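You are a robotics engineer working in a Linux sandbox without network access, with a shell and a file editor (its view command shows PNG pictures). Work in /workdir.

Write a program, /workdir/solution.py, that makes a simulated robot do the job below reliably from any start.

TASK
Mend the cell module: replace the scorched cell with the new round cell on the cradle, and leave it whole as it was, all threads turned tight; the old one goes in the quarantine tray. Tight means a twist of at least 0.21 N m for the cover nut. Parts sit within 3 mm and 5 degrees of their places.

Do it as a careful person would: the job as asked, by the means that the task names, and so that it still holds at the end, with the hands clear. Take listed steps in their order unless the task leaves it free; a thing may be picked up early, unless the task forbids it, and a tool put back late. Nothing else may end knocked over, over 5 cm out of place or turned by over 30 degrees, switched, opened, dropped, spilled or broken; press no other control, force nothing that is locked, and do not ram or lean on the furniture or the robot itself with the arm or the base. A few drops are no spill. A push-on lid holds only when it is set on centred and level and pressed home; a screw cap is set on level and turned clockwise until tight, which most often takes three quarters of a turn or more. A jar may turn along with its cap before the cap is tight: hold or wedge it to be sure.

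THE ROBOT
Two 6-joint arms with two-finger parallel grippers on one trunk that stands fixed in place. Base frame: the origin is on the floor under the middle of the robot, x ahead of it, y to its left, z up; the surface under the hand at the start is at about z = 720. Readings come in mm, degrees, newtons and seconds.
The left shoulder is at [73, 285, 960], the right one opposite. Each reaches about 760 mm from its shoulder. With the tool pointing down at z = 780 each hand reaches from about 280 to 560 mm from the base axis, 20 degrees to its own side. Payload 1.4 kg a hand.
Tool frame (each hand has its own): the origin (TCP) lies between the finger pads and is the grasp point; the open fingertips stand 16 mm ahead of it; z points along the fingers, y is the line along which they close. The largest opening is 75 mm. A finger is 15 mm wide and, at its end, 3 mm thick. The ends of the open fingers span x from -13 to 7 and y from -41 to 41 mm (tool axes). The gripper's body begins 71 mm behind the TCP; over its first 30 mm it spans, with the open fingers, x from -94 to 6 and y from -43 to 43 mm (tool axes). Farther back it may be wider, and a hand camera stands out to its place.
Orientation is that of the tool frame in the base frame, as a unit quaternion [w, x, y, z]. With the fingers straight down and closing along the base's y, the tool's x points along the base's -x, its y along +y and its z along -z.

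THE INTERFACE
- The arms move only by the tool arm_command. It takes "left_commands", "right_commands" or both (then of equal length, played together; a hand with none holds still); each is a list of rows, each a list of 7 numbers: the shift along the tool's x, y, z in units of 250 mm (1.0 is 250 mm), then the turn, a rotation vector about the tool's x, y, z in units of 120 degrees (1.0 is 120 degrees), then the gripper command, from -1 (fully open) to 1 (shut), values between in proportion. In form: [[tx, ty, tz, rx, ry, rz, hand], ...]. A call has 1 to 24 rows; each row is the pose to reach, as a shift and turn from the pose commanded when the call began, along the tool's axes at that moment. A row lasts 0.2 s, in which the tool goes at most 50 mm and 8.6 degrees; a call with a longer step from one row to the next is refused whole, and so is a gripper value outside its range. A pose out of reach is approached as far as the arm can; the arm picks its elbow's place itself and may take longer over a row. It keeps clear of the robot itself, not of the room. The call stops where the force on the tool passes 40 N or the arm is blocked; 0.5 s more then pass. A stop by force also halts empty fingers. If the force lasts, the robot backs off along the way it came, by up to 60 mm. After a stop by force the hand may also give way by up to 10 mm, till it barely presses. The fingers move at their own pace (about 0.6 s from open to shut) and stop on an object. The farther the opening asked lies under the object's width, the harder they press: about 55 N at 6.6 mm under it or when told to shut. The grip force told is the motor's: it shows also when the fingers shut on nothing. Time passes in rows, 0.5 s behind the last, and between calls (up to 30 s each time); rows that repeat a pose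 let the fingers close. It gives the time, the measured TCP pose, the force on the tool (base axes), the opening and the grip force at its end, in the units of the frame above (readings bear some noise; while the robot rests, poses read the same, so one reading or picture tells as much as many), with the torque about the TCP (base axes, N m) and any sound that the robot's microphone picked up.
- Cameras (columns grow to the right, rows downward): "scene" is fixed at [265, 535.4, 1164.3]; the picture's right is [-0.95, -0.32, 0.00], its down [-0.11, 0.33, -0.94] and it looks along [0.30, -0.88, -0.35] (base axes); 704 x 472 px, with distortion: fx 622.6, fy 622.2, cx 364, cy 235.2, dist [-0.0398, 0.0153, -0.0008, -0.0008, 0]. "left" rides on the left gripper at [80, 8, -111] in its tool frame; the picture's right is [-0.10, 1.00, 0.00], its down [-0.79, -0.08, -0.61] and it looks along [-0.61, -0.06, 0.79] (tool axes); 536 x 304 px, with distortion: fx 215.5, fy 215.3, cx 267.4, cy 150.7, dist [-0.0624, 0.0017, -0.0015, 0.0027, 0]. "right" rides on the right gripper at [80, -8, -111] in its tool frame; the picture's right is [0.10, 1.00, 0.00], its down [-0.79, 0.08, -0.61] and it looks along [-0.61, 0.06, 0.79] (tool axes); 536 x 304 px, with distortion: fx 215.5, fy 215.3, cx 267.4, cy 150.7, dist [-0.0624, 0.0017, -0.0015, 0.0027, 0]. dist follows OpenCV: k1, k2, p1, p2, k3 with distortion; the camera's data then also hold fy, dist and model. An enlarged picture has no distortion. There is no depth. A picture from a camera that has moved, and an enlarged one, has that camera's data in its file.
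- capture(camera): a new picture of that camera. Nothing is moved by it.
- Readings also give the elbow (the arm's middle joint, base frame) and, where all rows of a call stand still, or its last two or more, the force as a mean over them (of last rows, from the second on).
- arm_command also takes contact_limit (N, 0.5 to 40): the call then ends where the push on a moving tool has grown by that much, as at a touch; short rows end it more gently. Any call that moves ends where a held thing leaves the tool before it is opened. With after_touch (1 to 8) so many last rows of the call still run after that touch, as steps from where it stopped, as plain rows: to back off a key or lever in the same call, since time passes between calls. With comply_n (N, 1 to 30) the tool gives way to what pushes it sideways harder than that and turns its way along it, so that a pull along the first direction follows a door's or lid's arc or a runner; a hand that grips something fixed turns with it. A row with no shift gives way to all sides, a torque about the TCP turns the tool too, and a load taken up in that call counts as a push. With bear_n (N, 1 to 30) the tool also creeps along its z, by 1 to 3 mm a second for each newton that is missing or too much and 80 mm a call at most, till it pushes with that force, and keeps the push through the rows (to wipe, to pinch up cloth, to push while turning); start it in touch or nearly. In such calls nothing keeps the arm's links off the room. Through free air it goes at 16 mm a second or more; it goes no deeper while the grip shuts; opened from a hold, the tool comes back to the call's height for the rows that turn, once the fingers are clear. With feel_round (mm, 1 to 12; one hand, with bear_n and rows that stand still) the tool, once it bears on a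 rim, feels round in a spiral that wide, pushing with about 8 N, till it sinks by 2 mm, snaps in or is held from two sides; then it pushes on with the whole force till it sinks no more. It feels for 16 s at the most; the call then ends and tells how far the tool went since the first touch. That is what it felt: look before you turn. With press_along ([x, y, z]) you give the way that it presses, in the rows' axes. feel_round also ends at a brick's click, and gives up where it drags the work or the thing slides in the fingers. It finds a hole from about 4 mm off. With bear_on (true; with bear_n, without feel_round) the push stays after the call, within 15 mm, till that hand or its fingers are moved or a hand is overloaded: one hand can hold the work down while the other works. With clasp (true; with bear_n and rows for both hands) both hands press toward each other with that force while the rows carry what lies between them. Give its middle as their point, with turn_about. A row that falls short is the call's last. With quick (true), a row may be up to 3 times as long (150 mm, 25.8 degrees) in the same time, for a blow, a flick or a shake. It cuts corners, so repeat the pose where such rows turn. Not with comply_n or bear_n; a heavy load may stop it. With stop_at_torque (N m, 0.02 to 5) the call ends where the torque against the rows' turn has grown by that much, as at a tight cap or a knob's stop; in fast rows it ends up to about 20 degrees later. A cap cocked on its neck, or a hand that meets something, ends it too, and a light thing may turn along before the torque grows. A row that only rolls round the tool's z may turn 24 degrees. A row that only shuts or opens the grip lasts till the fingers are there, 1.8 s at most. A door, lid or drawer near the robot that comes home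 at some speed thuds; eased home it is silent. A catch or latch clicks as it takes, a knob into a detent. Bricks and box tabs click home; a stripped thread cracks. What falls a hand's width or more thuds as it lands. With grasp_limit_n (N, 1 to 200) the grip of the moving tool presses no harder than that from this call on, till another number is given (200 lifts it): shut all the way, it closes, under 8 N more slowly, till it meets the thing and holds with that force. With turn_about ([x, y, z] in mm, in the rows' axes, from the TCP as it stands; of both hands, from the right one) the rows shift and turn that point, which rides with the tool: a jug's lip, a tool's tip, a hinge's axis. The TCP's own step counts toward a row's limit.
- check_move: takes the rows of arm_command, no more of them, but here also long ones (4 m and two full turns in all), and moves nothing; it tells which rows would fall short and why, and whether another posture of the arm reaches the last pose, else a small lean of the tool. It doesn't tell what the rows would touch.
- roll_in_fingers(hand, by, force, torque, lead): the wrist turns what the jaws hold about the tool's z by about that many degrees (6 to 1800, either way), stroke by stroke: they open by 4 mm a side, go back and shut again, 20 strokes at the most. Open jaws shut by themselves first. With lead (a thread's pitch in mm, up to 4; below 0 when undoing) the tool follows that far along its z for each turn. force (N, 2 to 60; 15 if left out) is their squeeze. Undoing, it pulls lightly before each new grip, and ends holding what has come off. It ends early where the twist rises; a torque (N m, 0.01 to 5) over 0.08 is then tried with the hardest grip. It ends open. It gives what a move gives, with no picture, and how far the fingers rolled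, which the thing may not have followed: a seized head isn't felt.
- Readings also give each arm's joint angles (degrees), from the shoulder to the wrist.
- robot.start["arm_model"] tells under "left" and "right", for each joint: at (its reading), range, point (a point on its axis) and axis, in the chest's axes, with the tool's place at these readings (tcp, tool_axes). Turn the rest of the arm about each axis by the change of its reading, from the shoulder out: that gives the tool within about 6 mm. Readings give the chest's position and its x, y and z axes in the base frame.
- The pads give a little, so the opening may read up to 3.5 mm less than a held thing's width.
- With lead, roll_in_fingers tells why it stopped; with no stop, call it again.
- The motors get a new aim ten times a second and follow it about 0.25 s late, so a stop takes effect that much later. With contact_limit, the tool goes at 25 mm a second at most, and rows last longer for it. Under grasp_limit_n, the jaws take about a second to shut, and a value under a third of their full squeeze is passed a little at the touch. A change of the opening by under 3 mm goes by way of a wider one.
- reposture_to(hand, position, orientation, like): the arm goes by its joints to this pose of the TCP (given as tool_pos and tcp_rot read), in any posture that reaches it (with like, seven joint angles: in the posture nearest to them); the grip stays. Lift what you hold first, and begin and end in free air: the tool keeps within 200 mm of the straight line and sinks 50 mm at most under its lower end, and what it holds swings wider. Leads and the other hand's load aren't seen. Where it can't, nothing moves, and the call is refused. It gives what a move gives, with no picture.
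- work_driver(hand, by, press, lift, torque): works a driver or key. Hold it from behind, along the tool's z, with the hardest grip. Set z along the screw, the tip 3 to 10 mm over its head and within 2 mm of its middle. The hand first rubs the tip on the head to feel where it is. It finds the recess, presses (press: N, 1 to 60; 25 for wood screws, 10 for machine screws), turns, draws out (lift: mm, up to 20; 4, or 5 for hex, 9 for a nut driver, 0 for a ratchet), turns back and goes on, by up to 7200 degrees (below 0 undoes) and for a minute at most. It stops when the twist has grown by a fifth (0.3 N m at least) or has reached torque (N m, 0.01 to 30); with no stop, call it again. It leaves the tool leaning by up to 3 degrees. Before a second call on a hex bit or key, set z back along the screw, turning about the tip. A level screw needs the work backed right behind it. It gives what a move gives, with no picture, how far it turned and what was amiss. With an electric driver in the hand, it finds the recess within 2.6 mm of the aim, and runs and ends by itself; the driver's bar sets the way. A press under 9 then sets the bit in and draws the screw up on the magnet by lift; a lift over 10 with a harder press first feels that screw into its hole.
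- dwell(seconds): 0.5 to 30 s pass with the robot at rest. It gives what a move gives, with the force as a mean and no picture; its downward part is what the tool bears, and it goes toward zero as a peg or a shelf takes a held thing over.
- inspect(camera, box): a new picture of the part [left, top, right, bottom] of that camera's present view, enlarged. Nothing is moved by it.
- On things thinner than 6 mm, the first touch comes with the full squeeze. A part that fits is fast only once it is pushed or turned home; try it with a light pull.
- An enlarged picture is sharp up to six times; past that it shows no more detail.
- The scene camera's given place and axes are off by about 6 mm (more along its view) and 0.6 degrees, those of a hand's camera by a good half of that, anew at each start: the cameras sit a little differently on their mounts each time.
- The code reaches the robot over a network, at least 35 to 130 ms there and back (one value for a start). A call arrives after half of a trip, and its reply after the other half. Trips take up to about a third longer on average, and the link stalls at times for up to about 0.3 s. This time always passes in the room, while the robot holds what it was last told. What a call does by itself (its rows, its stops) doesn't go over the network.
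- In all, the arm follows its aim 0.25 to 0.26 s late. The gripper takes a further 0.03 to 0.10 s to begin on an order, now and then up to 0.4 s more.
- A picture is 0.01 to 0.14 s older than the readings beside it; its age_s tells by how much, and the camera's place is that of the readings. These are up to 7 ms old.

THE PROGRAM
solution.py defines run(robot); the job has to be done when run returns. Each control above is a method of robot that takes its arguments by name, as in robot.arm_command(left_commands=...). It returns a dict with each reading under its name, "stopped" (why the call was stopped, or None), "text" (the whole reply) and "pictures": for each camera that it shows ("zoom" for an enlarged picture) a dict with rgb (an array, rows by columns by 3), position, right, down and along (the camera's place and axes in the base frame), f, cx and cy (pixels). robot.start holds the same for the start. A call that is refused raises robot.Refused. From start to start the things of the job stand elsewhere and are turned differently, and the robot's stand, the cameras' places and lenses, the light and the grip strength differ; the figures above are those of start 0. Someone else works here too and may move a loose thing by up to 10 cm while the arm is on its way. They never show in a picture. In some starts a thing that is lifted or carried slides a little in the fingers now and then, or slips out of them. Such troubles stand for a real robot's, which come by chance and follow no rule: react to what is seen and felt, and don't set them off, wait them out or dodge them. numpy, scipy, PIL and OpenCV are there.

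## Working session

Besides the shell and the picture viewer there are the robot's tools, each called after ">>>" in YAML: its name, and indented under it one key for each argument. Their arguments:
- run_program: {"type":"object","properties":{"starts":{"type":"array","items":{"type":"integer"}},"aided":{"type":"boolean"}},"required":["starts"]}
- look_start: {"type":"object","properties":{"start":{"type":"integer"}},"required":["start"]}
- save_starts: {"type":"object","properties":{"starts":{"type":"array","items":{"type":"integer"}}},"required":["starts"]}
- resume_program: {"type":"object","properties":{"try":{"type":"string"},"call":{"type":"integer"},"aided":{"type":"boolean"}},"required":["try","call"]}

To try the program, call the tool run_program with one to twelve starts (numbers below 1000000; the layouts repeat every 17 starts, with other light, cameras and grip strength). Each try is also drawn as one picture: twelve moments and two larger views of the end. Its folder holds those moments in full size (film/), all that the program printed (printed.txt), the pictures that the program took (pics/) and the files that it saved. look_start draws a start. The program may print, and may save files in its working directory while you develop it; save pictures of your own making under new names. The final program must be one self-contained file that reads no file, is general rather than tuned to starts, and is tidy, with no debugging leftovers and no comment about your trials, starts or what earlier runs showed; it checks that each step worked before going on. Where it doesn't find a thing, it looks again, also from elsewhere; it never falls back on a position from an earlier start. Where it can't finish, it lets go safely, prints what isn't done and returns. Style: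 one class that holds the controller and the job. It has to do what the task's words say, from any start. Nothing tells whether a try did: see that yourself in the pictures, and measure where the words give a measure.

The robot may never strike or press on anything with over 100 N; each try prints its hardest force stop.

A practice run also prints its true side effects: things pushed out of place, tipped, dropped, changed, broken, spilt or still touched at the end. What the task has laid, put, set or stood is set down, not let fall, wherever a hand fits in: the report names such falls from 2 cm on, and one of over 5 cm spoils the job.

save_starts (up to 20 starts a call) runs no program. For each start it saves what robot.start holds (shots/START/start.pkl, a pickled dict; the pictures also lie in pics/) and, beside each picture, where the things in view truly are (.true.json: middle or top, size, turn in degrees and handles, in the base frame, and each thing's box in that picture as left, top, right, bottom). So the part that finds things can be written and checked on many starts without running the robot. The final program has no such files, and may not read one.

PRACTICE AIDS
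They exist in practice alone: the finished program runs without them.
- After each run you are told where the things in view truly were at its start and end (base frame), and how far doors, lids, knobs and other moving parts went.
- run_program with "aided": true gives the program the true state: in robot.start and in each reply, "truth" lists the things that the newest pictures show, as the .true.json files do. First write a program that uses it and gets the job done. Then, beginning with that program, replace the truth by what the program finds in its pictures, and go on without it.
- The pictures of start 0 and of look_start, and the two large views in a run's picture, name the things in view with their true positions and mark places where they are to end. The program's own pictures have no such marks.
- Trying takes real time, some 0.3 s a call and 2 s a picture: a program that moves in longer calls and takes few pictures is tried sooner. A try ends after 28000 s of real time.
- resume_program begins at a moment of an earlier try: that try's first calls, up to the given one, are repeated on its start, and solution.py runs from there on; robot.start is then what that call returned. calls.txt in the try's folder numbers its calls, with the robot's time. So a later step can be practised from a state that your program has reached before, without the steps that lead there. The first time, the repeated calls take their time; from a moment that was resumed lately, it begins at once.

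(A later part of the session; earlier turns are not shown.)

View /workdir/tmp/m.png

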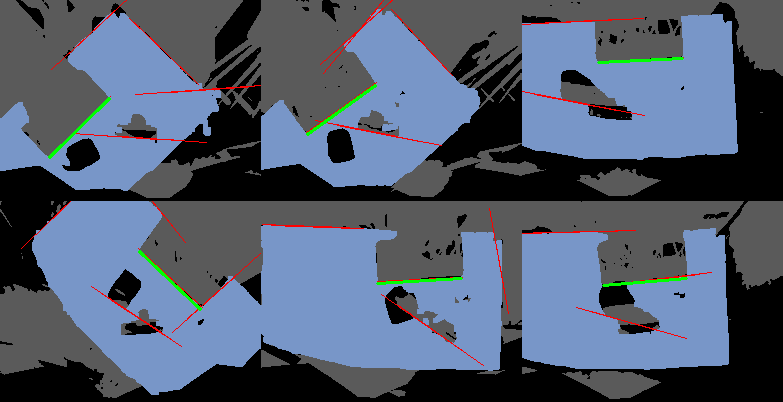

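```bash
cd /workdir && wc -l src/*.py && cat build.sh && cat src/00_head.py src/10_geom.py src/20_shapes.py src/30_parts.py
```

```text
   11 src/00_head.py
   82 src/10_geom.py
  135 src/20_shapes.py
   55 src/30_parts.py
  133 src/40_kin.py
  166 src/50_vision.py
  131 src/52_find.py
  174 src/60_control.py
  131 src/62_plan.py
 1018 total
#!/bin/bash
# ./build.sh [experiment file]: with an argument adds dev helpers
cd /workdir
if [ -n "$1" ]; then cat $(ls src/*.py | grep -v 99_) tmp/dev.py $1 > solution.py; else cat src/*.py > solution.py; fi
python3 -m py_compile solution.py
"""Replace the scorched cell of the cell module with the new one from the cradle."""
from collections import namedtuple
from types import SimpleNamespace

import cv2
import numpy as np
from scipy.optimize import least_squares
from scipy.spatial.transform import Rotation

X, Y, Z = np.eye(3)
Trouble = RuntimeError


# ---------------------------------------------------------------- rigid motions (mm, degrees)

def turn(vector):
    """Rotation matrix of a rotation vector in degrees."""
    return cv2.Rodrigues(np.radians(np.asarray(vector, float)))[0]


def angles(rotation):
    """Rotation vector in degrees of a rotation matrix."""
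    return np.degrees(Rotation.from_matrix(rotation).as_rotvec())


def frame(rotation=None, place=(0, 0, 0)):
    pose = np.eye(4)
    if rotation is not None:
        pose[:3, :3] = rotation
    pose[:3, 3] = place
    return pose


def shift(x=0.0, y=0.0, z=0.0):
    return frame(None, (x, y, z))


def spin(vector):
    return frame(turn(vector))


def twist(six):
    """Pose from a shift and a rotation vector."""
    return frame(turn(six[3:]), six[:3])


def untwist(pose):
    return np.r_[pose[:3, 3], angles(pose[:3, :3])]


def inv(pose):
    return np.linalg.inv(pose)


def carry(pose, points):
    """Points moved by a pose, or by each of a stack of poses."""
    place = pose[..., :3, 3]
    moved = np.asarray(points, float) @ np.swapaxes(pose[..., :3, :3], -1, -2)
    return moved + (place[..., None, :] if moved.ndim > place.ndim else place)


def blend(first, second, share):
    """The pose that lies a share of the way from one pose to another."""
    rotation = first[:3, :3] @ turn(share * angles(first[:3, :3].T @ second[:3, :3]))
    return frame(rotation, first[:3, 3] + share * (second[:3, 3] - first[:3, 3]))


def apart(first, second):
    """Distance and angle between two poses."""
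    six = untwist(inv(first) @ second)
    return norm(six[:3]), norm(six[3:])


def unit(vector):
    vector = np.asarray(vector, float)
    return vector / np.maximum(np.linalg.norm(vector, axis=-1, keepdims=True), 1e-9)


def norm(vector):
    return float(np.linalg.norm(vector))


def heading(vector):
    return float(np.degrees(np.arctan2(vector[1], vector[0])))


def wrap(degrees):
    return (degrees + 180.0) % 360.0 - 180.0


def between(first, second):
    """Angle between two directions."""
    return float(np.degrees(np.arccos(np.clip(unit(first) @ unit(second), -1, 1))))


# ---------------------------------------------------------------- shapes and their edges

# How the inner side of an edge differs in colour from its outer side.
LIGHT = np.array([1.0, 1.0, 1.0]) / 3
DARK = -LIGHT
RED = np.array([0.7, -0.7, 0.0])
GREEN = np.array([-0.6, 0.9, -0.3])
YELLOW = np.array([0.5, 0.3, -0.8])
ANY = np.zeros(3)

# Solids without a colour hide and obstruct, but their outline is not looked for.
Box = namedtuple("Box", "low high colour", defaults=[None])
Drum = namedtuple("Drum", "x y radius bottom top colour ends", defaults=[None, (True, True)])
# A mark is a set of edge samples on a surface, with the way that the surface faces.
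Shape = namedtuple("Shape", "solids marks", defaults=[()])


def join(*shapes):
    return Shape([solid for shape in shapes for solid in shape.solids],
                 [mark for shape in shapes for mark in shape.marks])


def edge_rows(points, tangents, inward, colour):
    """Edge samples: place, direction, the way to the inner side and its colour."""
    return np.hstack([np.broadcast_to(part, points.shape) for part in (points, tangents, inward, colour)])


def line_rows(start, end, inward, colour, pitch=4.0):
    start, end = np.asarray(start, float), np.asarray(end, float)
    count = max(1, int(norm(end - start) / pitch))
    share = (np.arange(count)[:, None] + 0.5) / count
    return edge_rows(start + share * (end - start), unit(end - start), inward, colour)


def ring(centre, radius, pitch=2.0):
    """Points, outward directions and tangents of a level circle."""
    angle = np.linspace(0, 2 * np.pi, max(16, int(2 * np.pi * radius / pitch)), endpoint=False)
    out = np.c_[np.cos(angle), np.sin(angle), 0 * angle]
    return np.asarray(centre, float) + radius * out, out, np.cross(Z, out)


def disc_mark(centre, radius, colour, facing=Z):
    points, out, along = ring(centre, radius, 1.5)
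    return edge_rows(points, along, -out, colour), facing


def band_mark(centre, radius, colour_above):
    points, out, along = ring(centre, radius)
    return edge_rows(points, along, Z, colour_above), out


def box_outline(box, eye):
    rows, ends = [], np.array([box.low, box.high], float)
    seen = np.array([eye < ends[0], eye > ends[1]])
    for side, axis in np.argwhere(seen):
        for end, other in np.argwhere(~seen):
            if other != axis:
                line = ends.copy()
                line[:, axis], line[:, other] = ends[side, axis], ends[end, other]
                rows.append(line_rows(*line, np.eye(3)[other] * (1 - 2 * end), box.colour))
    return rows


def drum_outline(drum, eye):
    rows, axis = [], np.array([drum.x, drum.y, 0.0])
    toward = (eye - axis) * (1, 1, 0)
    if norm(toward) > drum.radius:
        for sign in (1, -1):
            out = turn(Z * sign * np.degrees(np.arccos(drum.radius / norm(toward)))) @ unit(toward)
            foot = axis + drum.radius * out
            rows.append(line_rows(foot + Z * drum.bottom, foot + Z * drum.top, -out, drum.colour, 2.0))
    for wanted, height, up in zip(drum.ends, (drum.bottom, drum.top), (-1, 1)):
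        if wanted:
            points, out, along = ring(axis + Z * height, drum.radius)
            wall_seen = ((eye - points) * out).sum(1) > 0
            if up * (eye[2] - height) > 0:
                rows.append(edge_rows(points, along, -out, drum.colour)[~wall_seen])
            else:
                rows.append(edge_rows(points, along, -up * Z, drum.colour)[wall_seen])
    return rows


def hidden(shape, eye, points, margin):
    """Which points the shape, grown by the margin, hides from the eye."""
    way = points - eye
    way[np.abs(way) < 1e-9] = 1e-9
    result = np.zeros(points.shape[:-1], bool)
    for solid in shape.solids:
        if isinstance(solid, Box):
            first = (np.subtract(solid.low, margin) - eye) / way
            second = (np.add(solid.high, margin) - eye) / way
            near, far = np.minimum(first, second).max(-1), np.maximum(first, second).min(-1)
        else:
            start = eye[:2] - (solid.x, solid.y)
            square = (way[..., :2] ** 2).sum(-1)
            middle = -(way[..., :2] @ start) / square
            half = np.sqrt(np.maximum(middle ** 2 - (start @ start - (solid.radius + margin) ** 2) / square, 0))
            first, second = ((height - eye[2]) / way[..., 2] for height in (solid.bottom - margin, solid.top + margin))
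            near = np.maximum(middle - half, np.minimum(first, second))
            far = np.minimum(middle + half, np.maximum(first, second))
        result |= (near < far) & (far > 0) & (near < 1)
    return result


def distance(shape, points):
    """Distance of points from the shape, below zero inside it."""
    result = np.full(points.shape[:-1], np.inf)
    for solid in shape.solids:
        if isinstance(solid, Box):
            outside = np.maximum(solid.low - points, points - solid.high)
        else:
            outside = np.stack([np.hypot(points[..., 0] - solid.x, points[..., 1] - solid.y) - solid.radius,
                                np.maximum(solid.bottom - points[..., 2], points[..., 2] - solid.top)], -1)
        result = np.minimum(result, np.linalg.norm(np.maximum(outside, 0), axis=-1) + np.minimum(outside.max(-1), 0))
    return result


def edges(shape, eye):
    """The edge samples of the shape that the eye sees."""
    rows = [part for solid in shape.solids if solid.colour is not None
            for part in (box_outline if isinstance(solid, Box) else drum_outline)(solid, eye)]
    rows += [part[(unit(eye - part[:, :3]) * facing).sum(1) > 0.2] for part, facing in shape.marks]
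    rows = np.vstack(rows + [np.zeros((0, 12))])
    return rows[~hidden(shape, eye, rows[:, :3] + unit(eye - rows[:, :3]) * 1.5, -0.2)]


def corners(shape):
    """Corners of boxes round the shape's solids."""
    spans = [(solid.low, solid.high) if isinstance(solid, Box) else
             ((solid.x - solid.radius, solid.y - solid.radius, solid.bottom),
              (solid.x + solid.radius, solid.y + solid.radius, solid.top)) for solid in shape.solids]
    return np.array([(x, y, z) for span in spans for x in np.array(span)[:, 0] for y in np.array(span)[:, 1]
                     for z in np.array(span)[:, 2]], float)


# ---------------------------------------------------------------- the parts

TABLE = 720.0
TRUNK = Shape([Box((-200, -400, 0), (165, 400, 900))])

# The module's parts share one frame: its origin lies on the table under the middle, x runs along the row of cells.
STUDS = (-94.0, 94.0)
POCKETS = (-56.25, -18.75, 18.75, 56.25)
POCKET_FLOOR, POCKET_RIM, LID_BOTTOM, LID_TOP, STUD_TOP = 10.0, 26.0, 72.0, 104.0, 112.0
BASE = Shape([Box((-110, -27, POCKET_FLOOR), (110, 27, POCKET_RIM), LIGHT), Box((-110, -36, 2), (110, 36, POCKET_FLOOR), DARK)]
             + [Drum(x, 0, 3, POCKET_RIM, STUD_TOP) for x in STUDS])
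SLOTS = [(line_rows(start, end, inward, DARK, 8), Z) for x in np.arange(-60.0, 61, 10) for side in (1, -1)
         for start, end, inward in (((x + 1.6 * side, -17, 104.2), (x + 1.6 * side, 17, 104.2), -side * X),
                                    ((x - 1, 18 * side, 104.2), (x + 1, 18 * side, 104.2), -side * Y))]
# The lid is the cover on the comb, with the links between them; they are handled as one.
COVER = Shape([Box((-110, -27, 84), (110, 27, LID_TOP), LIGHT)], SLOTS)
COMB = Shape([Box((-110, -27, LID_BOTTOM), (110, 27, 84), DARK)])
LID = join(COVER, COMB)

# A nut's origin is the middle of its foot.
NUT_HEIGHT = 18.0
NUT = Shape([Drum(0, 0, 13.65, 5, NUT_HEIGHT, ANY), Drum(0, 0, 9, 0, 5)], [disc_mark((0, 0, NUT_HEIGHT), 3.6, DARK)])

# A cell's origin is its middle, z points to its red end.
CELL = Shape([Drum(0, 0, 15.9, -33.8, 33.8, ANY)],
             [band_mark((0, 0, 13), 16, RED), band_mark((0, 0, -17), 16, DARK * -1),
              disc_mark((0, 0, -35), 8.5, ANY, -Z), disc_mark((0, 0, 35), 6.5, ANY)])
CRADLE_AXIS = 21.0
CRADLE = Shape([Box((-30, -26, 0), (30, 26, 5))]
               + [Box((x - 4, y - 5, 5), (x + 4, y + 5, 12.5)) for x in (-22, 22) for y in (-18, 18)])

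TRAY_FLOOR = 4.0
TRAY_OUTLINE = Shape([Box((-65, -50, 0), (65, 50, 35), YELLOW)])
TRAY = Shape([Box((-65, -50, 0), (65, 50, TRAY_FLOOR))] + [Box((x - 2, -50, 0), (x + 2, 50, 35)) for x in (-63, 63)]
             + [Box((-65, y - 2, 0), (65, y + 2, 35)) for y in (-48, 48)])

# The instruction board's origin is the middle of its lower edge; z runs up its face, which leans back.
BOARD_LEAN = 27.0
BOARD_FACE = Shape([Box((-210, 0, 0), (210, 2, 297), LIGHT)])
BOARD = Shape([Box((-213, -3, -60), (213, 120, 300))])


def cell_in_pocket(x, red_up):
    """The part of a seated cell that stands out of its pocket."""
    return Shape([Drum(x, 0, 15.9, POCKET_RIM, 78.8, ANY, (False, True))],
                 [disc_mark((x, 0, 80), 6.5 if red_up else 8.5, ANY)])


def nut_on_stud(x, rise=0.0):
    return Shape([Drum(x, 0, 13.65, LID_TOP + rise + 5, LID_TOP + rise + NUT_HEIGHT)])


WHOLE = join(BASE, LID, *(cell_in_pocket(x, True) for x in POCKETS), *map(nut_on_stud, STUDS))
```

```bash
cd /workdir && cat src/40_kin.py src/50_vision.py src/52_find.py
```

```text
# ---------------------------------------------------------------- the arms and hands

JOINT_LOW = np.array([-148, -88, 14, -88, 2, -118.0])
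JOINT_HIGH = np.array([173, 118, 175, 88, 178, 118.0])
UPPER_ARM, FOREARM, FOREARM_BEND = 264.0, float(np.hypot(245, 60)), heading((245, 60))
# How far each joint trails its aim by friction, and how far its link trails the motor by play.
FRICTION_LAG = np.array([0.45, 1.2, 0.9, 0.6, 0.65, 0.6])
PLAY = np.array([0.24, 0.05, 0.03, 0.03, 0.11, 0.09])
LEAST_STEP = np.array([0.2, 0.25, 0.12, 0.06, 0.06, 0.1])
LIFTING_LAG = np.array([0, 0.4, 0.1, 0, 0, 0])
STIFFNESS = np.array([75, 75, 75, 10, 10, 10.0])
OPENING = 75.0


def hinge(axis, degrees, then):
    """A stack of poses: a turn about one axis, then a shift."""
    first, second = (axis + 1) % 3, (axis + 2) % 3
    pose = np.tile(np.eye(4), np.shape(degrees) + (1, 1))
    cos, sin = np.cos(np.radians(degrees)), np.sin(np.radians(degrees))
    pose[..., first, first], pose[..., first, second] = cos, -sin
    pose[..., second, first], pose[..., second, second] = sin, cos
    return pose @ shift(*then)


def links(arm, joints):
    """Frames at the shoulder, elbow, wrist, the hand's root and the tool, for one set of joint angles or many."""
    angle = np.moveaxis(np.asarray(joints, float), -1, 0)
    shoulder = shift(*arm.root) @ hinge(2, -arm.side * angle[0], (20, 0, 0))
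    elbow = shoulder @ hinge(1, angle[1], (0, 0, UPPER_ARM))
    wrist = elbow @ hinge(1, angle[2] - 90, (245, 0, 60))
    hand = wrist @ hinge(1, angle[3] - 90, (0, 0, -74))
    tool = hand @ hinge(0, arm.side * (angle[4] - 90), (0, 0, 0)) @ hinge(2, arm.side * angle[5], (-44, 0, -166.3))
    return shoulder, elbow, wrist, hand, tool @ np.diag([-1.0, 1, -1, 1])


def forward(arm, joints):
    return links(arm, joints)[-1]


def inverse(arm, pose):
    """Joint angles for one tool pose or many; nan where it is out of reach."""
    x, z = pose[..., :3, 0], pose[..., :3, 2]
    hand = pose[..., :3, 3] - 166.3 * z - 44 * x - arm.root
    out = unit(hand * (1, 1, 0))
    side = np.cross(Z, out)
    pitch = np.arctan2((z * out).sum(-1), -z[..., 2])
    lower = np.sin(pitch)[..., None] * out - np.cos(pitch)[..., None] * Z
    wrist = hand - 74 * lower
    reach, height = (wrist * out).sum(-1) - 20, wrist[..., 2]
    with np.errstate(invalid="ignore"):
        bend = np.arccos((reach ** 2 + height ** 2 - UPPER_ARM ** 2 - FOREARM ** 2) / (2 * UPPER_ARM * FOREARM))
    lift = np.arctan2(reach, height) - np.arctan2(FOREARM * np.sin(bend), UPPER_ARM + FOREARM * np.cos(bend))
    elbow = bend + np.radians(FOREARM_BEND)
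    back = np.cross(side, lower)
    roll = np.arctan2((np.cross(back, x) * z).sum(-1), (back * x).sum(-1))
    swing = np.arcsin(np.clip((z * side).sum(-1), -1, 1))
    return np.degrees(np.stack([-arm.side * np.arctan2(out[..., 1], out[..., 0]), lift, elbow,
                                np.pi - pitch - lift - elbow, np.pi / 2 + arm.side * swing, -arm.side * roll], -1))


def leeway(joints):
    """Degrees to the nearest joint limit, the stretched elbow counting as a limit; below zero if out of reach."""
    room = np.minimum(joints - JOINT_LOW, JOINT_HIGH - joints) - (0, 0, 10, 0, 0, 0)
    return np.nan_to_num(room.min(-1), nan=-99.0)


def gravity_load(arm, joints):
    """Rough torque of the arm's own weight on the shoulder, elbow and wrist (N m)."""
    shoulder, elbow, wrist, _, tool = links(arm, joints)
    weights = ((elbow[..., :3, 3], 15.0), (wrist[..., :3, 3], 10.0), (carry(tool, (-44, 0, -130)), 10.0))
    return np.stack([sum(weight * ((place - joint[..., :3, 3]) * shoulder[..., :3, 0]).sum(-1)
                         for place, weight in weights[first:]) / 1000
                     for first, joint in enumerate((shoulder, elbow, wrist))], -1)


def joint_errors(arm, joints, play=0.0, terms=None):
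    """How far the links stand from the read joint angles: zero errors, sag under weight, and play."""
    terms = arm.terms if terms is None else terms
    sag = np.zeros(np.shape(joints))
    sag[..., 1:4] = terms[6:9] * gravity_load(arm, np.nan_to_num(joints))
    return terms[:6] + sag - play * terms[9:15]


def solve(arm, pose):
    """The joint readings at which the tool truly has this pose."""
    joints = inverse(arm, pose)
    return joints - joint_errors(arm, joints - arm.terms[:6])


def pointing_down(place, yaw, lean=0.0):
    """A tool pose with the camera behind the fingers as seen along yaw, and the fingers leaning that way."""
    return frame(turn(yaw * Z) @ turn(-lean * Y) @ np.diag([-1.0, 1, -1]), place)


def finger_outline(gap):
    """The edges of the two fingers that the hand's camera sees against the background."""
    lines = (((5.6, 3.5, 13.6), (5.6, 7.67, -9.2), -Y), ((5.5, 8.75, -12.6), (5.5, 17.5, -32.7), -Y),
             ((3.7, 0.2, 16.2), (-4.8, 0.2, 16.3), Y), ((-8.26, 0.22, 13.8), (-17.7, 0.22, 3.8), Y),
             ((5.7, 0.8, 15.6), (5.7, 2.4, 15.6), -Z))
    return Shape([], [(line_rows((start + Y * gap / 2) * mirror, (end + Y * gap / 2) * mirror, inward * mirror, ANY, 1.0),
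                       unit(X - Z)) for start, end, inward in lines for mirror in ((1, 1, 1), (1, -1, 1))])


def hand_hulls(gap):
    """Corners of convex pieces that together cover the hand as its camera sees it."""
    tip = [(6.5, -1, 17.5), (6.5, 4.5, 17.5), (-6, -1, 17.5), (-6, 4.5, 17.5), (6.5, 9.5, -11), (6.5, -1, -11),
           (-36, -1, -9), (-36, 9.5, -9)]
    root = tip[4:] + [(x, y, z) for x in (6.5, -98) for y in (-1, 29) for z in (-51, -71)]
    body = [(x, y, z) for x in (7, -96) for y in (-48, 48) for z in (-60, -105)]
    return [(np.array(part) + Y * gap / 2) * (1, side, 1) for part in (tip, root) for side in (1, -1)] + [np.array(body)]


def hand_balls(gap):
    """Balls (x, y, z, radius) in the tool's axes that fill the fingers, the hand and its camera."""
    finger = [(x, 1.7, 14.6, 1.7) for x in (4, 0, -4)] + [(x, 2.3, 8, 2.3) for x in (3.3, -4, -11)]
    finger += [(x, 3, 0, 3) for x in (2.6, -8, -19)] + [(x, 4.2, -11, 4.2) for x in (1.5, -10, -21, -32)]
    finger += [(x, 7, -25, 7) for x in (-1, -15, -30, -45)] + [(x, 9, -40, 9) for x in (-3, -20, -40, -60)]
    finger += [(x, 11, -60, 11) for x in (-5, -25, -45, -65, -86)]
    finger = np.array(finger) + (0, gap / 2, 0, 0)
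    body = [(x, y, -79, 15) for x in (-8, -32, -56, -81) for y in (-30, 0, 30)] + [(-84, 0, -103, 14)]
    body += [(-44, 0, z, 31) for z in (-110, -140, -170, -200)]
    camera = [(x, 0, -124, 10) for x in (0, 20, 40, 60)] + [(86, y, -120, 17) for y in (-7, 7)]
    return np.vstack([finger, finger * (1, -1, 1, 1), body, camera])


def arm_balls(arm, joints):
    """Centres and radii of balls that fill the forearm and the wrist."""
    _, elbow, wrist, hand, _ = links(arm, joints)
    forearm = carry(wrist, [(-share * 245, 0, -share ** 3 * 60) for share in np.linspace(0, 1, 6)])
    motor = carry(hand, [(45, 0, 0), (45, 0, 40)])
    return np.concatenate([forearm, motor], -2), np.array([46.0] * 6 + [40.0] * 2)


# ---------------------------------------------------------------- pictures

def make_view(picture):
    """A picture with its lens; pose is the camera's place as the readings give it."""
    rgb = np.ascontiguousarray(picture["rgb"]).astype(np.float32)
    axes = np.array([picture["right"], picture["down"], picture["along"]], float).T
    return SimpleNamespace(rgb=cv2.GaussianBlur(rgb, (0, 0), 0.8), size=np.array(rgb.shape[1::-1]), hulls=[],
                           pose=frame(Rotation.from_matrix(axes).as_matrix(), picture["position"]),
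                           focal=np.array([picture["f"], picture.get("fy", picture["f"])], float),
                           centre=np.array([picture["cx"], picture["cy"]], float),
                           dist=np.array(picture.get("dist", np.zeros(5)), float))


def project(view, points):
    """Pixels of points given in the camera's axes; those outside its cone land far off the picture."""
    depth = np.maximum(points[..., 2], 1e-3)
    x, y = points[..., 0] / depth, points[..., 1] / depth
    k1, k2, p1, p2, k3 = view.dist
    square = x * x + y * y
    radial = 1 + square * (k1 + square * (k2 + square * k3))
    flat = np.stack([x * radial + 2 * p1 * x * y + p2 * (square + 2 * x * x),
                     y * radial + p1 * (square + 2 * y * y) + 2 * p2 * x * y], -1)
    return np.where(((depth > 1) & (square < 3.5))[..., None], flat * view.focal + view.centre, -1e4)


def in_sight(view, points, border=2.0):
    """Which points, given in the camera's axes, lie in the picture and not behind the camera's own hand."""
    pixels = project(view, points)
    result = ((pixels > border) & (pixels < view.size - 1 - border)).all(-1)
    flat = points[..., :2] / np.maximum(points[..., 2:], 1e-3)
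    for hull in view.hulls:
        rim = cv2.convexHull((hull[:, :2] / hull[:, 2:]).astype(np.float32))[:, 0]
        inward = (np.roll(rim, -1, 0) - rim)[:, ::-1] * (-1, 1)
        result &= (flat @ inward.T < (rim * inward).sum(1)).any(-1)
    return result


def colours(view, pixels):
    grid = np.asarray(pixels, np.float32)
    found = cv2.remap(view.rgb, grid.reshape(len(grid), -1, 2), None, cv2.INTER_LINEAR, borderMode=cv2.BORDER_REPLICATE)
    return found.reshape(grid.shape[:-1] + (3,))


def unscreened(points, eye, screens, margin=0.5):
    """Which points no screen, a (shape, pose) pair, hides from the eye."""
    result = np.ones(points.shape[:-1], bool)
    for shape, pose in screens:
        result &= ~hidden(shape, carry(inv(pose), eye), carry(inv(pose), points), margin)
    return result


def match_edges(view, shape, pose, screens, millimetres):
    """For each edge sample in sight, the best fitting edge of the picture within so many millimetres across it."""
    rows = edges(shape, inv(pose)[:3, 3])
    points = carry(pose, rows[:, :3])
    keep = in_sight(view, points, 4) & unscreened(points, np.zeros(3), screens)
    if keep.sum() < 8:
        return None
    rows, points = rows[keep], points[keep]
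    pixels = project(view, points)
    along = unit(project(view, points + 0.2 * rows[:, 3:6] @ pose[:3, :3].T) - pixels)
    across = along[:, ::-1] * (1, -1)
    inner = project(view, points + 0.2 * rows[:, 6:9] @ pose[:3, :3].T) - pixels
    across *= np.where((inner * across).sum(1) < 0, -1, 1)[:, None]
    scale = view.focal[0] / points[:, 2]
    width = max(2.0, millimetres * np.median(scale))
    step = max(0.5, width / 20)
    offsets = np.arange(-np.ceil(width / step) - 3, np.ceil(width / step) + 4) * step
    line = pixels[:, None] + offsets[None, :, None] * across[:, None]
    profile = np.sqrt(sum(colours(view, line + side * along[:, None]) for side in (-1.5, 0, 1.5)) / 3 + 4)
    slope = profile[:, 4:] + profile[:, 3:-1] - profile[:, 1:-3] - profile[:, :-4]
    offsets, colour = offsets[3:-3], rows[:, 9:]
    answer = np.where(colour.any(1)[:, None], np.einsum("nkc,nc->nk", slope, colour), np.linalg.norm(slope, axis=2) / 1.7)
    middle = answer[:, 1:-1]
    peaks = np.where((middle >= answer[:, :-2]) & (middle > answer[:, 2:]), middle, 0)
    best = np.argmax(np.sqrt(np.maximum(peaks, 0)) * np.exp(-0.5 * (offsets / width) ** 2), 1)
    each = np.arange(len(rows))
    before, peak, after = (answer[each, best + k] for k in range(3))
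    exact = offsets[best] + step * np.clip(0.5 * (before - after) / (before - 2 * peak + after - 1e-9), -1, 1)
    return SimpleNamespace(points=rows[:, :3], found=pixels + exact[:, None] * across, across=across, scale=scale,
                           strength=np.clip((peaks[each, best] - 0.2) / 0.6, 0, 1))


def fit_edges(view, shape, guess, spread, reach, screens=(), pivot=(0, 0, 0)):
    """Refine the pose of a shape on the edges of a picture; poses are given as view.pose is.

    spread is the doubt of the guess: three shifts and three turns in the shape's axes, about the pivot.
    reach is how far an edge is looked for at first. support is the share of the edges in sight that were found.
    """
    to_camera = inv(view.pose)
    screens = [(screen, to_camera @ pose) for screen, pose in screens]
    start = pose = to_camera @ guess @ shift(*pivot)
    spread, back = np.asarray(spread, float), inv(shift(*pivot))
    for millimetres in np.geomspace(reach, 0.6, 3 + int(2 * np.log2(reach))):
        match = match_edges(view, shape, pose @ back, screens, millimetres)
        if match is None:
            return SimpleNamespace(pose=guess, support=0.0, count=0)

        def misses(trial):
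            return ((project(view, carry(trial @ back, match.points)) - match.found) * match.across).sum(1) / match.scale

        for tight in (1.0, 0.6, 0.4):
            miss = misses(pose)
            slopes = np.stack([(misses(pose @ twist(0.01 * step)) - miss) / 0.01 for step in np.eye(6)], 1)
            width = np.maximum(tight * millimetres, np.hypot(0.25, 0.6 / match.scale))
            weight = match.strength / (1 + (miss / width) ** 2) ** 2 / width ** 2 * (np.abs(slopes).max(1) < 50)
            normal = (slopes.T * weight) @ slopes + np.diag(spread ** -2)
            pull = (slopes.T * weight) @ miss + untwist(inv(start) @ pose) / spread ** 2
            pose = pose @ twist(-np.linalg.solve(normal, pull))
    hits = (np.abs(misses(pose)) < 0.35 + 1 / match.scale) & (match.strength > 0.2)
    return SimpleNamespace(pose=view.pose @ pose @ back, support=float(hits.mean()), count=int(hits.sum()),
                           doubt=np.sqrt(np.diag(inv(normal))), points=match.points, hits=hits)


def plan_view(view, height, centre, half, pitch=1.0):
    """The picture redrawn on a level plane; also where it shows that plane, and the place of each pixel."""
    steps = np.arange(-half, half + pitch / 2, pitch)
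    grid = np.stack(np.broadcast_arrays(centre[0] + steps[None], centre[1] + steps[:, None], height), -1)
    points = carry(inv(view.pose), grid)
    return colours(view, project(view, points)), in_sight(view, points), grid


def blobs(mask, grid, smallest, largest):
    """Middle, long direction, length and width of the patches of a plan view with so many pixels."""
    _, labels, stats, _ = cv2.connectedComponentsWithStats(mask.astype(np.uint8))
    found = []
    for label in np.flatnonzero((stats[1:, 4] > smallest) & (stats[1:, 4] < largest)) + 1:
        points = grid[labels == label]
        values, vectors = np.linalg.eigh(np.cov(points.T))
        length, width = np.sqrt(12 * np.maximum(values[[2, 1]], 0))
        found.append(SimpleNamespace(middle=points.mean(0), way=vectors[:, 2], length=length, width=width, points=points))
    return found


def lid_guesses(view, height, centre, half):
    """Poses of the lid that agree with a row of dark slots at about this height."""
    rgb, shown, grid = plan_view(view, height, centre, half)
    grey = rgb.mean(2)
    ground = cv2.morphologyEx(grey, cv2.MORPH_CLOSE, np.ones((7, 7), np.uint8))
    bars = [bar for bar in blobs((grey < 0.84 * ground) & shown, grid, 50, 260) if 27 < bar.length < 46 and bar.width < 6.5]
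    row = []
    for bar in bars:
        side = np.cross(bar.way, Z)
        near = [other for other in bars if abs(other.way @ bar.way) > 0.98 and norm(other.middle - bar.middle) < 140
                and abs((other.middle - bar.middle) @ bar.way) < 3 + 0.2 * norm(other.middle - bar.middle)]
        if len(near) > len(row):
            row, level = sorted(near, key=lambda other: other.middle @ side), np.c_[side, bar.way, Z]
    if len(row) < 4:
        return []
    gaps = np.diff([bar.middle @ level[:, 0] for bar in row])
    run = max(np.split(np.arange(len(row)), np.flatnonzero(np.abs(gaps / np.median(gaps) - 1) > 0.25) + 1), key=len)
    if not (4 <= len(run) <= 13 and 7.5 < np.median(gaps) < 13):
        return []
    row, numbers = [row[index] for index in run], np.arange(len(run))
    ends = np.array([bar.middle + sign * level[:, 1] * bar.length / 2 for bar in row for sign in (1, -1)])
    eye, start = view.pose[:3, 3], frame(level, ends.mean(0))
    model = np.array([(10 * number, 18 * sign, LID_TOP) for number in numbers for sign in (1, -1)])
    middle = model.mean(0)

    def misses(six):
        return np.r_[400 * (unit(carry(start @ twist(six), model - middle) - eye) - unit(ends - eye)).ravel(), six[3:] / 2]

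    pose = start @ twist(least_squares(misses, np.zeros(6)).x) @ shift(*-middle)
    return [pose @ shift(60 - 10 * first) for first in range(int(13 - numbers[-1]))]


def level(x, y, yaw=0.0, height=0.0):
    """An upright pose at some height over the table."""
    return frame(turn(Z * yaw), (x, y, TABLE + height))


def painted(rgb, paint):
    """Which colours count as red, green, brown or yellow."""
    low, high, strength = {"red": (-16, 12, 0.42), "green": (85, 165, 0.25), "brown": (14, 52, 0.3),
                           "yellow": (36, 64, 0.5)}[paint]
    hue, purity, value = cv2.cvtColor(np.float32(rgb).reshape(-1, 1, 3) / 255, cv2.COLOR_RGB2HSV)[:, 0].T
    return ((low < wrap(hue)) & (wrap(hue) < high) & (purity > strength) & (value > 0.07)).reshape(np.shape(rgb)[:-1])


def at_height(view, point, height):
    """Where the camera's ray through a point meets a level."""
    eye = view.pose[:3, 3]
    return eye + (point - eye) * (height - eye[2]) / (point[2] - eye[2])


def cell_likeness(view, poses, body, screens=()):
    """For each pose, how well the picture shows there a cell's red band, its body in this paint and its black band."""
    poses = np.asarray(poses)
    eye = carry(inv(poses), view.pose[:3, 3][None])[:, 0]
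    around = np.arctan2(eye[:, 1], eye[:, 0])[:, None, None] + np.radians([-35, 0, 35])[:, None]
    spots = np.stack(np.broadcast_arrays(16 * np.cos(around), 16 * np.sin(around), np.array([29, 19, 7, -2, -11, -22, -30.0])), -1)
    points = carry(poses, spots.reshape(len(poses), -1, 3))
    local = carry(inv(view.pose), points)
    shown = in_sight(view, local) & unscreened(points, view.pose[:3, 3], screens)
    rgb, band = colours(view, project(view, local)), np.tile([0, 0, 1, 1, 1, 2, 2], 3)
    red, middle = painted(rgb, "red"), painted(rgb, body)
    right = np.where(band == 0, red, np.where(band == 1, middle, ~red & ~painted(rgb, "green")))
    shares = [(right & shown & (band == k)).sum(1) / np.maximum((shown & (band == k)).sum(1), 2) for k in range(3)]
    return shares[0] * shares[1] * (0.5 + 0.5 * shares[2])


def lying(place, yaw):
    """The pose of a cell that lies with its red end toward yaw."""
    return frame(turn(Z * yaw) @ turn(Y * 90), place)


def standing(place, red_up):
    return frame(np.eye(3) if red_up else turn(X * 180), place)


def cell_guesses(view, body, centre, half, floor=0.0, screens=()):
    """The likeliest poses of a cell, lying or standing, at the patches of its body's paint."""
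    rgb, shown, grid = plan_view(view, TABLE + 30, centre, half, 2.0)
    guesses = []
    for patch in blobs(painted(rgb, body) & shown, grid, 25, 1200):
        toward, poses = unit(view.pose[:3, 3] - patch.middle), []
        for pose in [lying((0, 0, 16), yaw) for yaw in range(0, 360, 15)] + [standing((0, 0, 35), up) for up in (True, False)]:
            skin = 12 * unit(np.cross(pose[:3, 2], np.cross(toward, pose[:3, 2]))) - 2 * pose[:3, 2]
            poses.append(frame(pose[:3, :3], at_height(view, patch.middle, TABLE + floor + pose[2, 3] + skin[2]) - skin))
        likeness = cell_likeness(view, poses, body, screens)
        best = [np.argmax(likeness[:-2] + 0.3 * (np.roll(likeness[:-2], 1) + np.roll(likeness[:-2], -1))), -2, -1]
        guesses += [(likeness[index], poses[index]) for index in best if likeness[index] > 0.3]
    return [pose for _, pose in sorted(guesses, key=lambda guess: -guess[0])[:5]]


def nut_guesses(view, centre, half):
    """Poses of a nut standing on the table at the dark patches of about its size."""
    rgb, shown, grid = plan_view(view, TABLE + 14, centre, half, 1.5)
    grey = rgb.max(2)
    ground = cv2.morphologyEx(grey, cv2.MORPH_CLOSE, np.ones((35, 35), np.uint8))
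    dark = cv2.morphologyEx(((grey < 0.72 * ground) & shown).astype(np.uint8), cv2.MORPH_OPEN, np.ones((5, 5), np.uint8))
    return [level(*patch.middle[:2]) for patch in blobs(dark, grid, 130, 700) if patch.length < 50]


def tray_guesses(view, centre, half):
    """Poses of the tray at the large yellow patches."""
    rgb, shown, grid = plan_view(view, TABLE + 22, centre, half, 4.0)
    guesses = []
    for patch in blobs(painted(rgb, "yellow") & shown, grid, 300, 1900):
        middle, size, yaw = cv2.minAreaRect(patch.points[:, :2].astype(np.float32))
        if 50 < min(size) and max(size) < 210:
            guesses += [level(*middle, yaw + quarter) for quarter in (0, 90)]
    return guesses


def tone(rgb):
    """Brightness and warmth of colours."""
    total = rgb.sum(-1) + 1
    return np.stack([np.log(total), (rgb[..., 0] - rgb[..., 2]) / total], -1)


def table_map(views, module):
    """A grid of the table's level, where bare table was seen on it, and where something brighter was."""
    plans = [plan_view(view, TABLE, (600, 0), 650, 5.0) for view in views]
    grid = plans[0][2]
    beside = np.abs(distance(BASE, carry(inv(module), grid)) - 40) < 25
    bare, bright = np.zeros((2,) + beside.shape, bool)
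    for hand in {view.hand for view in views}:
        own = [(tone(cv2.blur(rgb, (3, 3))), shown, view) for (rgb, shown, _), view in zip(plans, views) if view.hand == hand]
        samples = np.vstack([tones[shown & beside & unscreened(grid, view.pose[:3, 3], [(WHOLE, module)], 8)]
                             for tones, shown, view in own])
        for tones, shown, _ in own if len(samples) else ():
            light, warmth = np.moveaxis(tones - np.median(samples, 0), -1, 0)
            bare |= shown & (np.abs(warmth) < 0.017) & (light > -0.6) & (light < 0.45)
            bright |= shown & (light > 0.25) & (warmth > 0.017)
    bare = cv2.morphologyEx(bare.astype(np.uint8), cv2.MORPH_OPEN, np.ones((5, 5), np.uint8))
    labels = cv2.connectedComponents(bare)[1]
    return grid, (bare > 0) & np.isin(labels, labels[beside]), bright


def board_guesses(grid, bare, bright):
    """Poses of the instruction board at the long straight borders that have table before them and white behind."""
    rim = (cv2.dilate(bare.astype(np.uint8), np.ones((3, 3), np.uint8)) > 0) & ~bare
    rim &= cv2.dilate((bright & ~bare).astype(np.uint8), np.ones((3, 3), np.uint8)) > 0
    pixels, guesses = np.argwhere(rim), []
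    for _ in range(5):
        best = np.zeros(len(pixels), bool)
        for yaw in np.arange(-80.0, 81, 1.5):
            back = turn(Z * yaw) @ X
            behind = np.clip(pixels + np.round(3 * back[1::-1]).astype(int), 0, len(bare) - 1)
            depth = np.where(bare[tuple(behind.T)], -1e3, grid[tuple(pixels.T)] @ back)
            counts = np.convolve(np.histogram(depth, np.arange(200, 1100, 4))[0], np.ones(3), "same")
            near = np.abs(depth - 202 - 4 * counts.argmax()) < 6
            if near.sum() > best.sum():
                best, facing = near, yaw
        if best.sum() < 25:
            break
        pose = level(*grid[tuple(pixels[best].T)].mean(0)[:2], facing - 90)
        along = carry(inv(pose), grid[tuple(pixels[best].T)])[:, 0]
        middles = np.arange(along.min() - 200, along.max() + 200, 5)
        counts = (np.abs(along - middles[:, None]) < 208).sum(1)
        fitting = middles[counts >= counts.max() - 1]
        guesses += [pose @ shift(x) @ spin(-X * BOARD_LEAN) for x in np.linspace(fitting[0], fitting[-1], 3)]
        pixels = pixels[~best]
    return guesses
```

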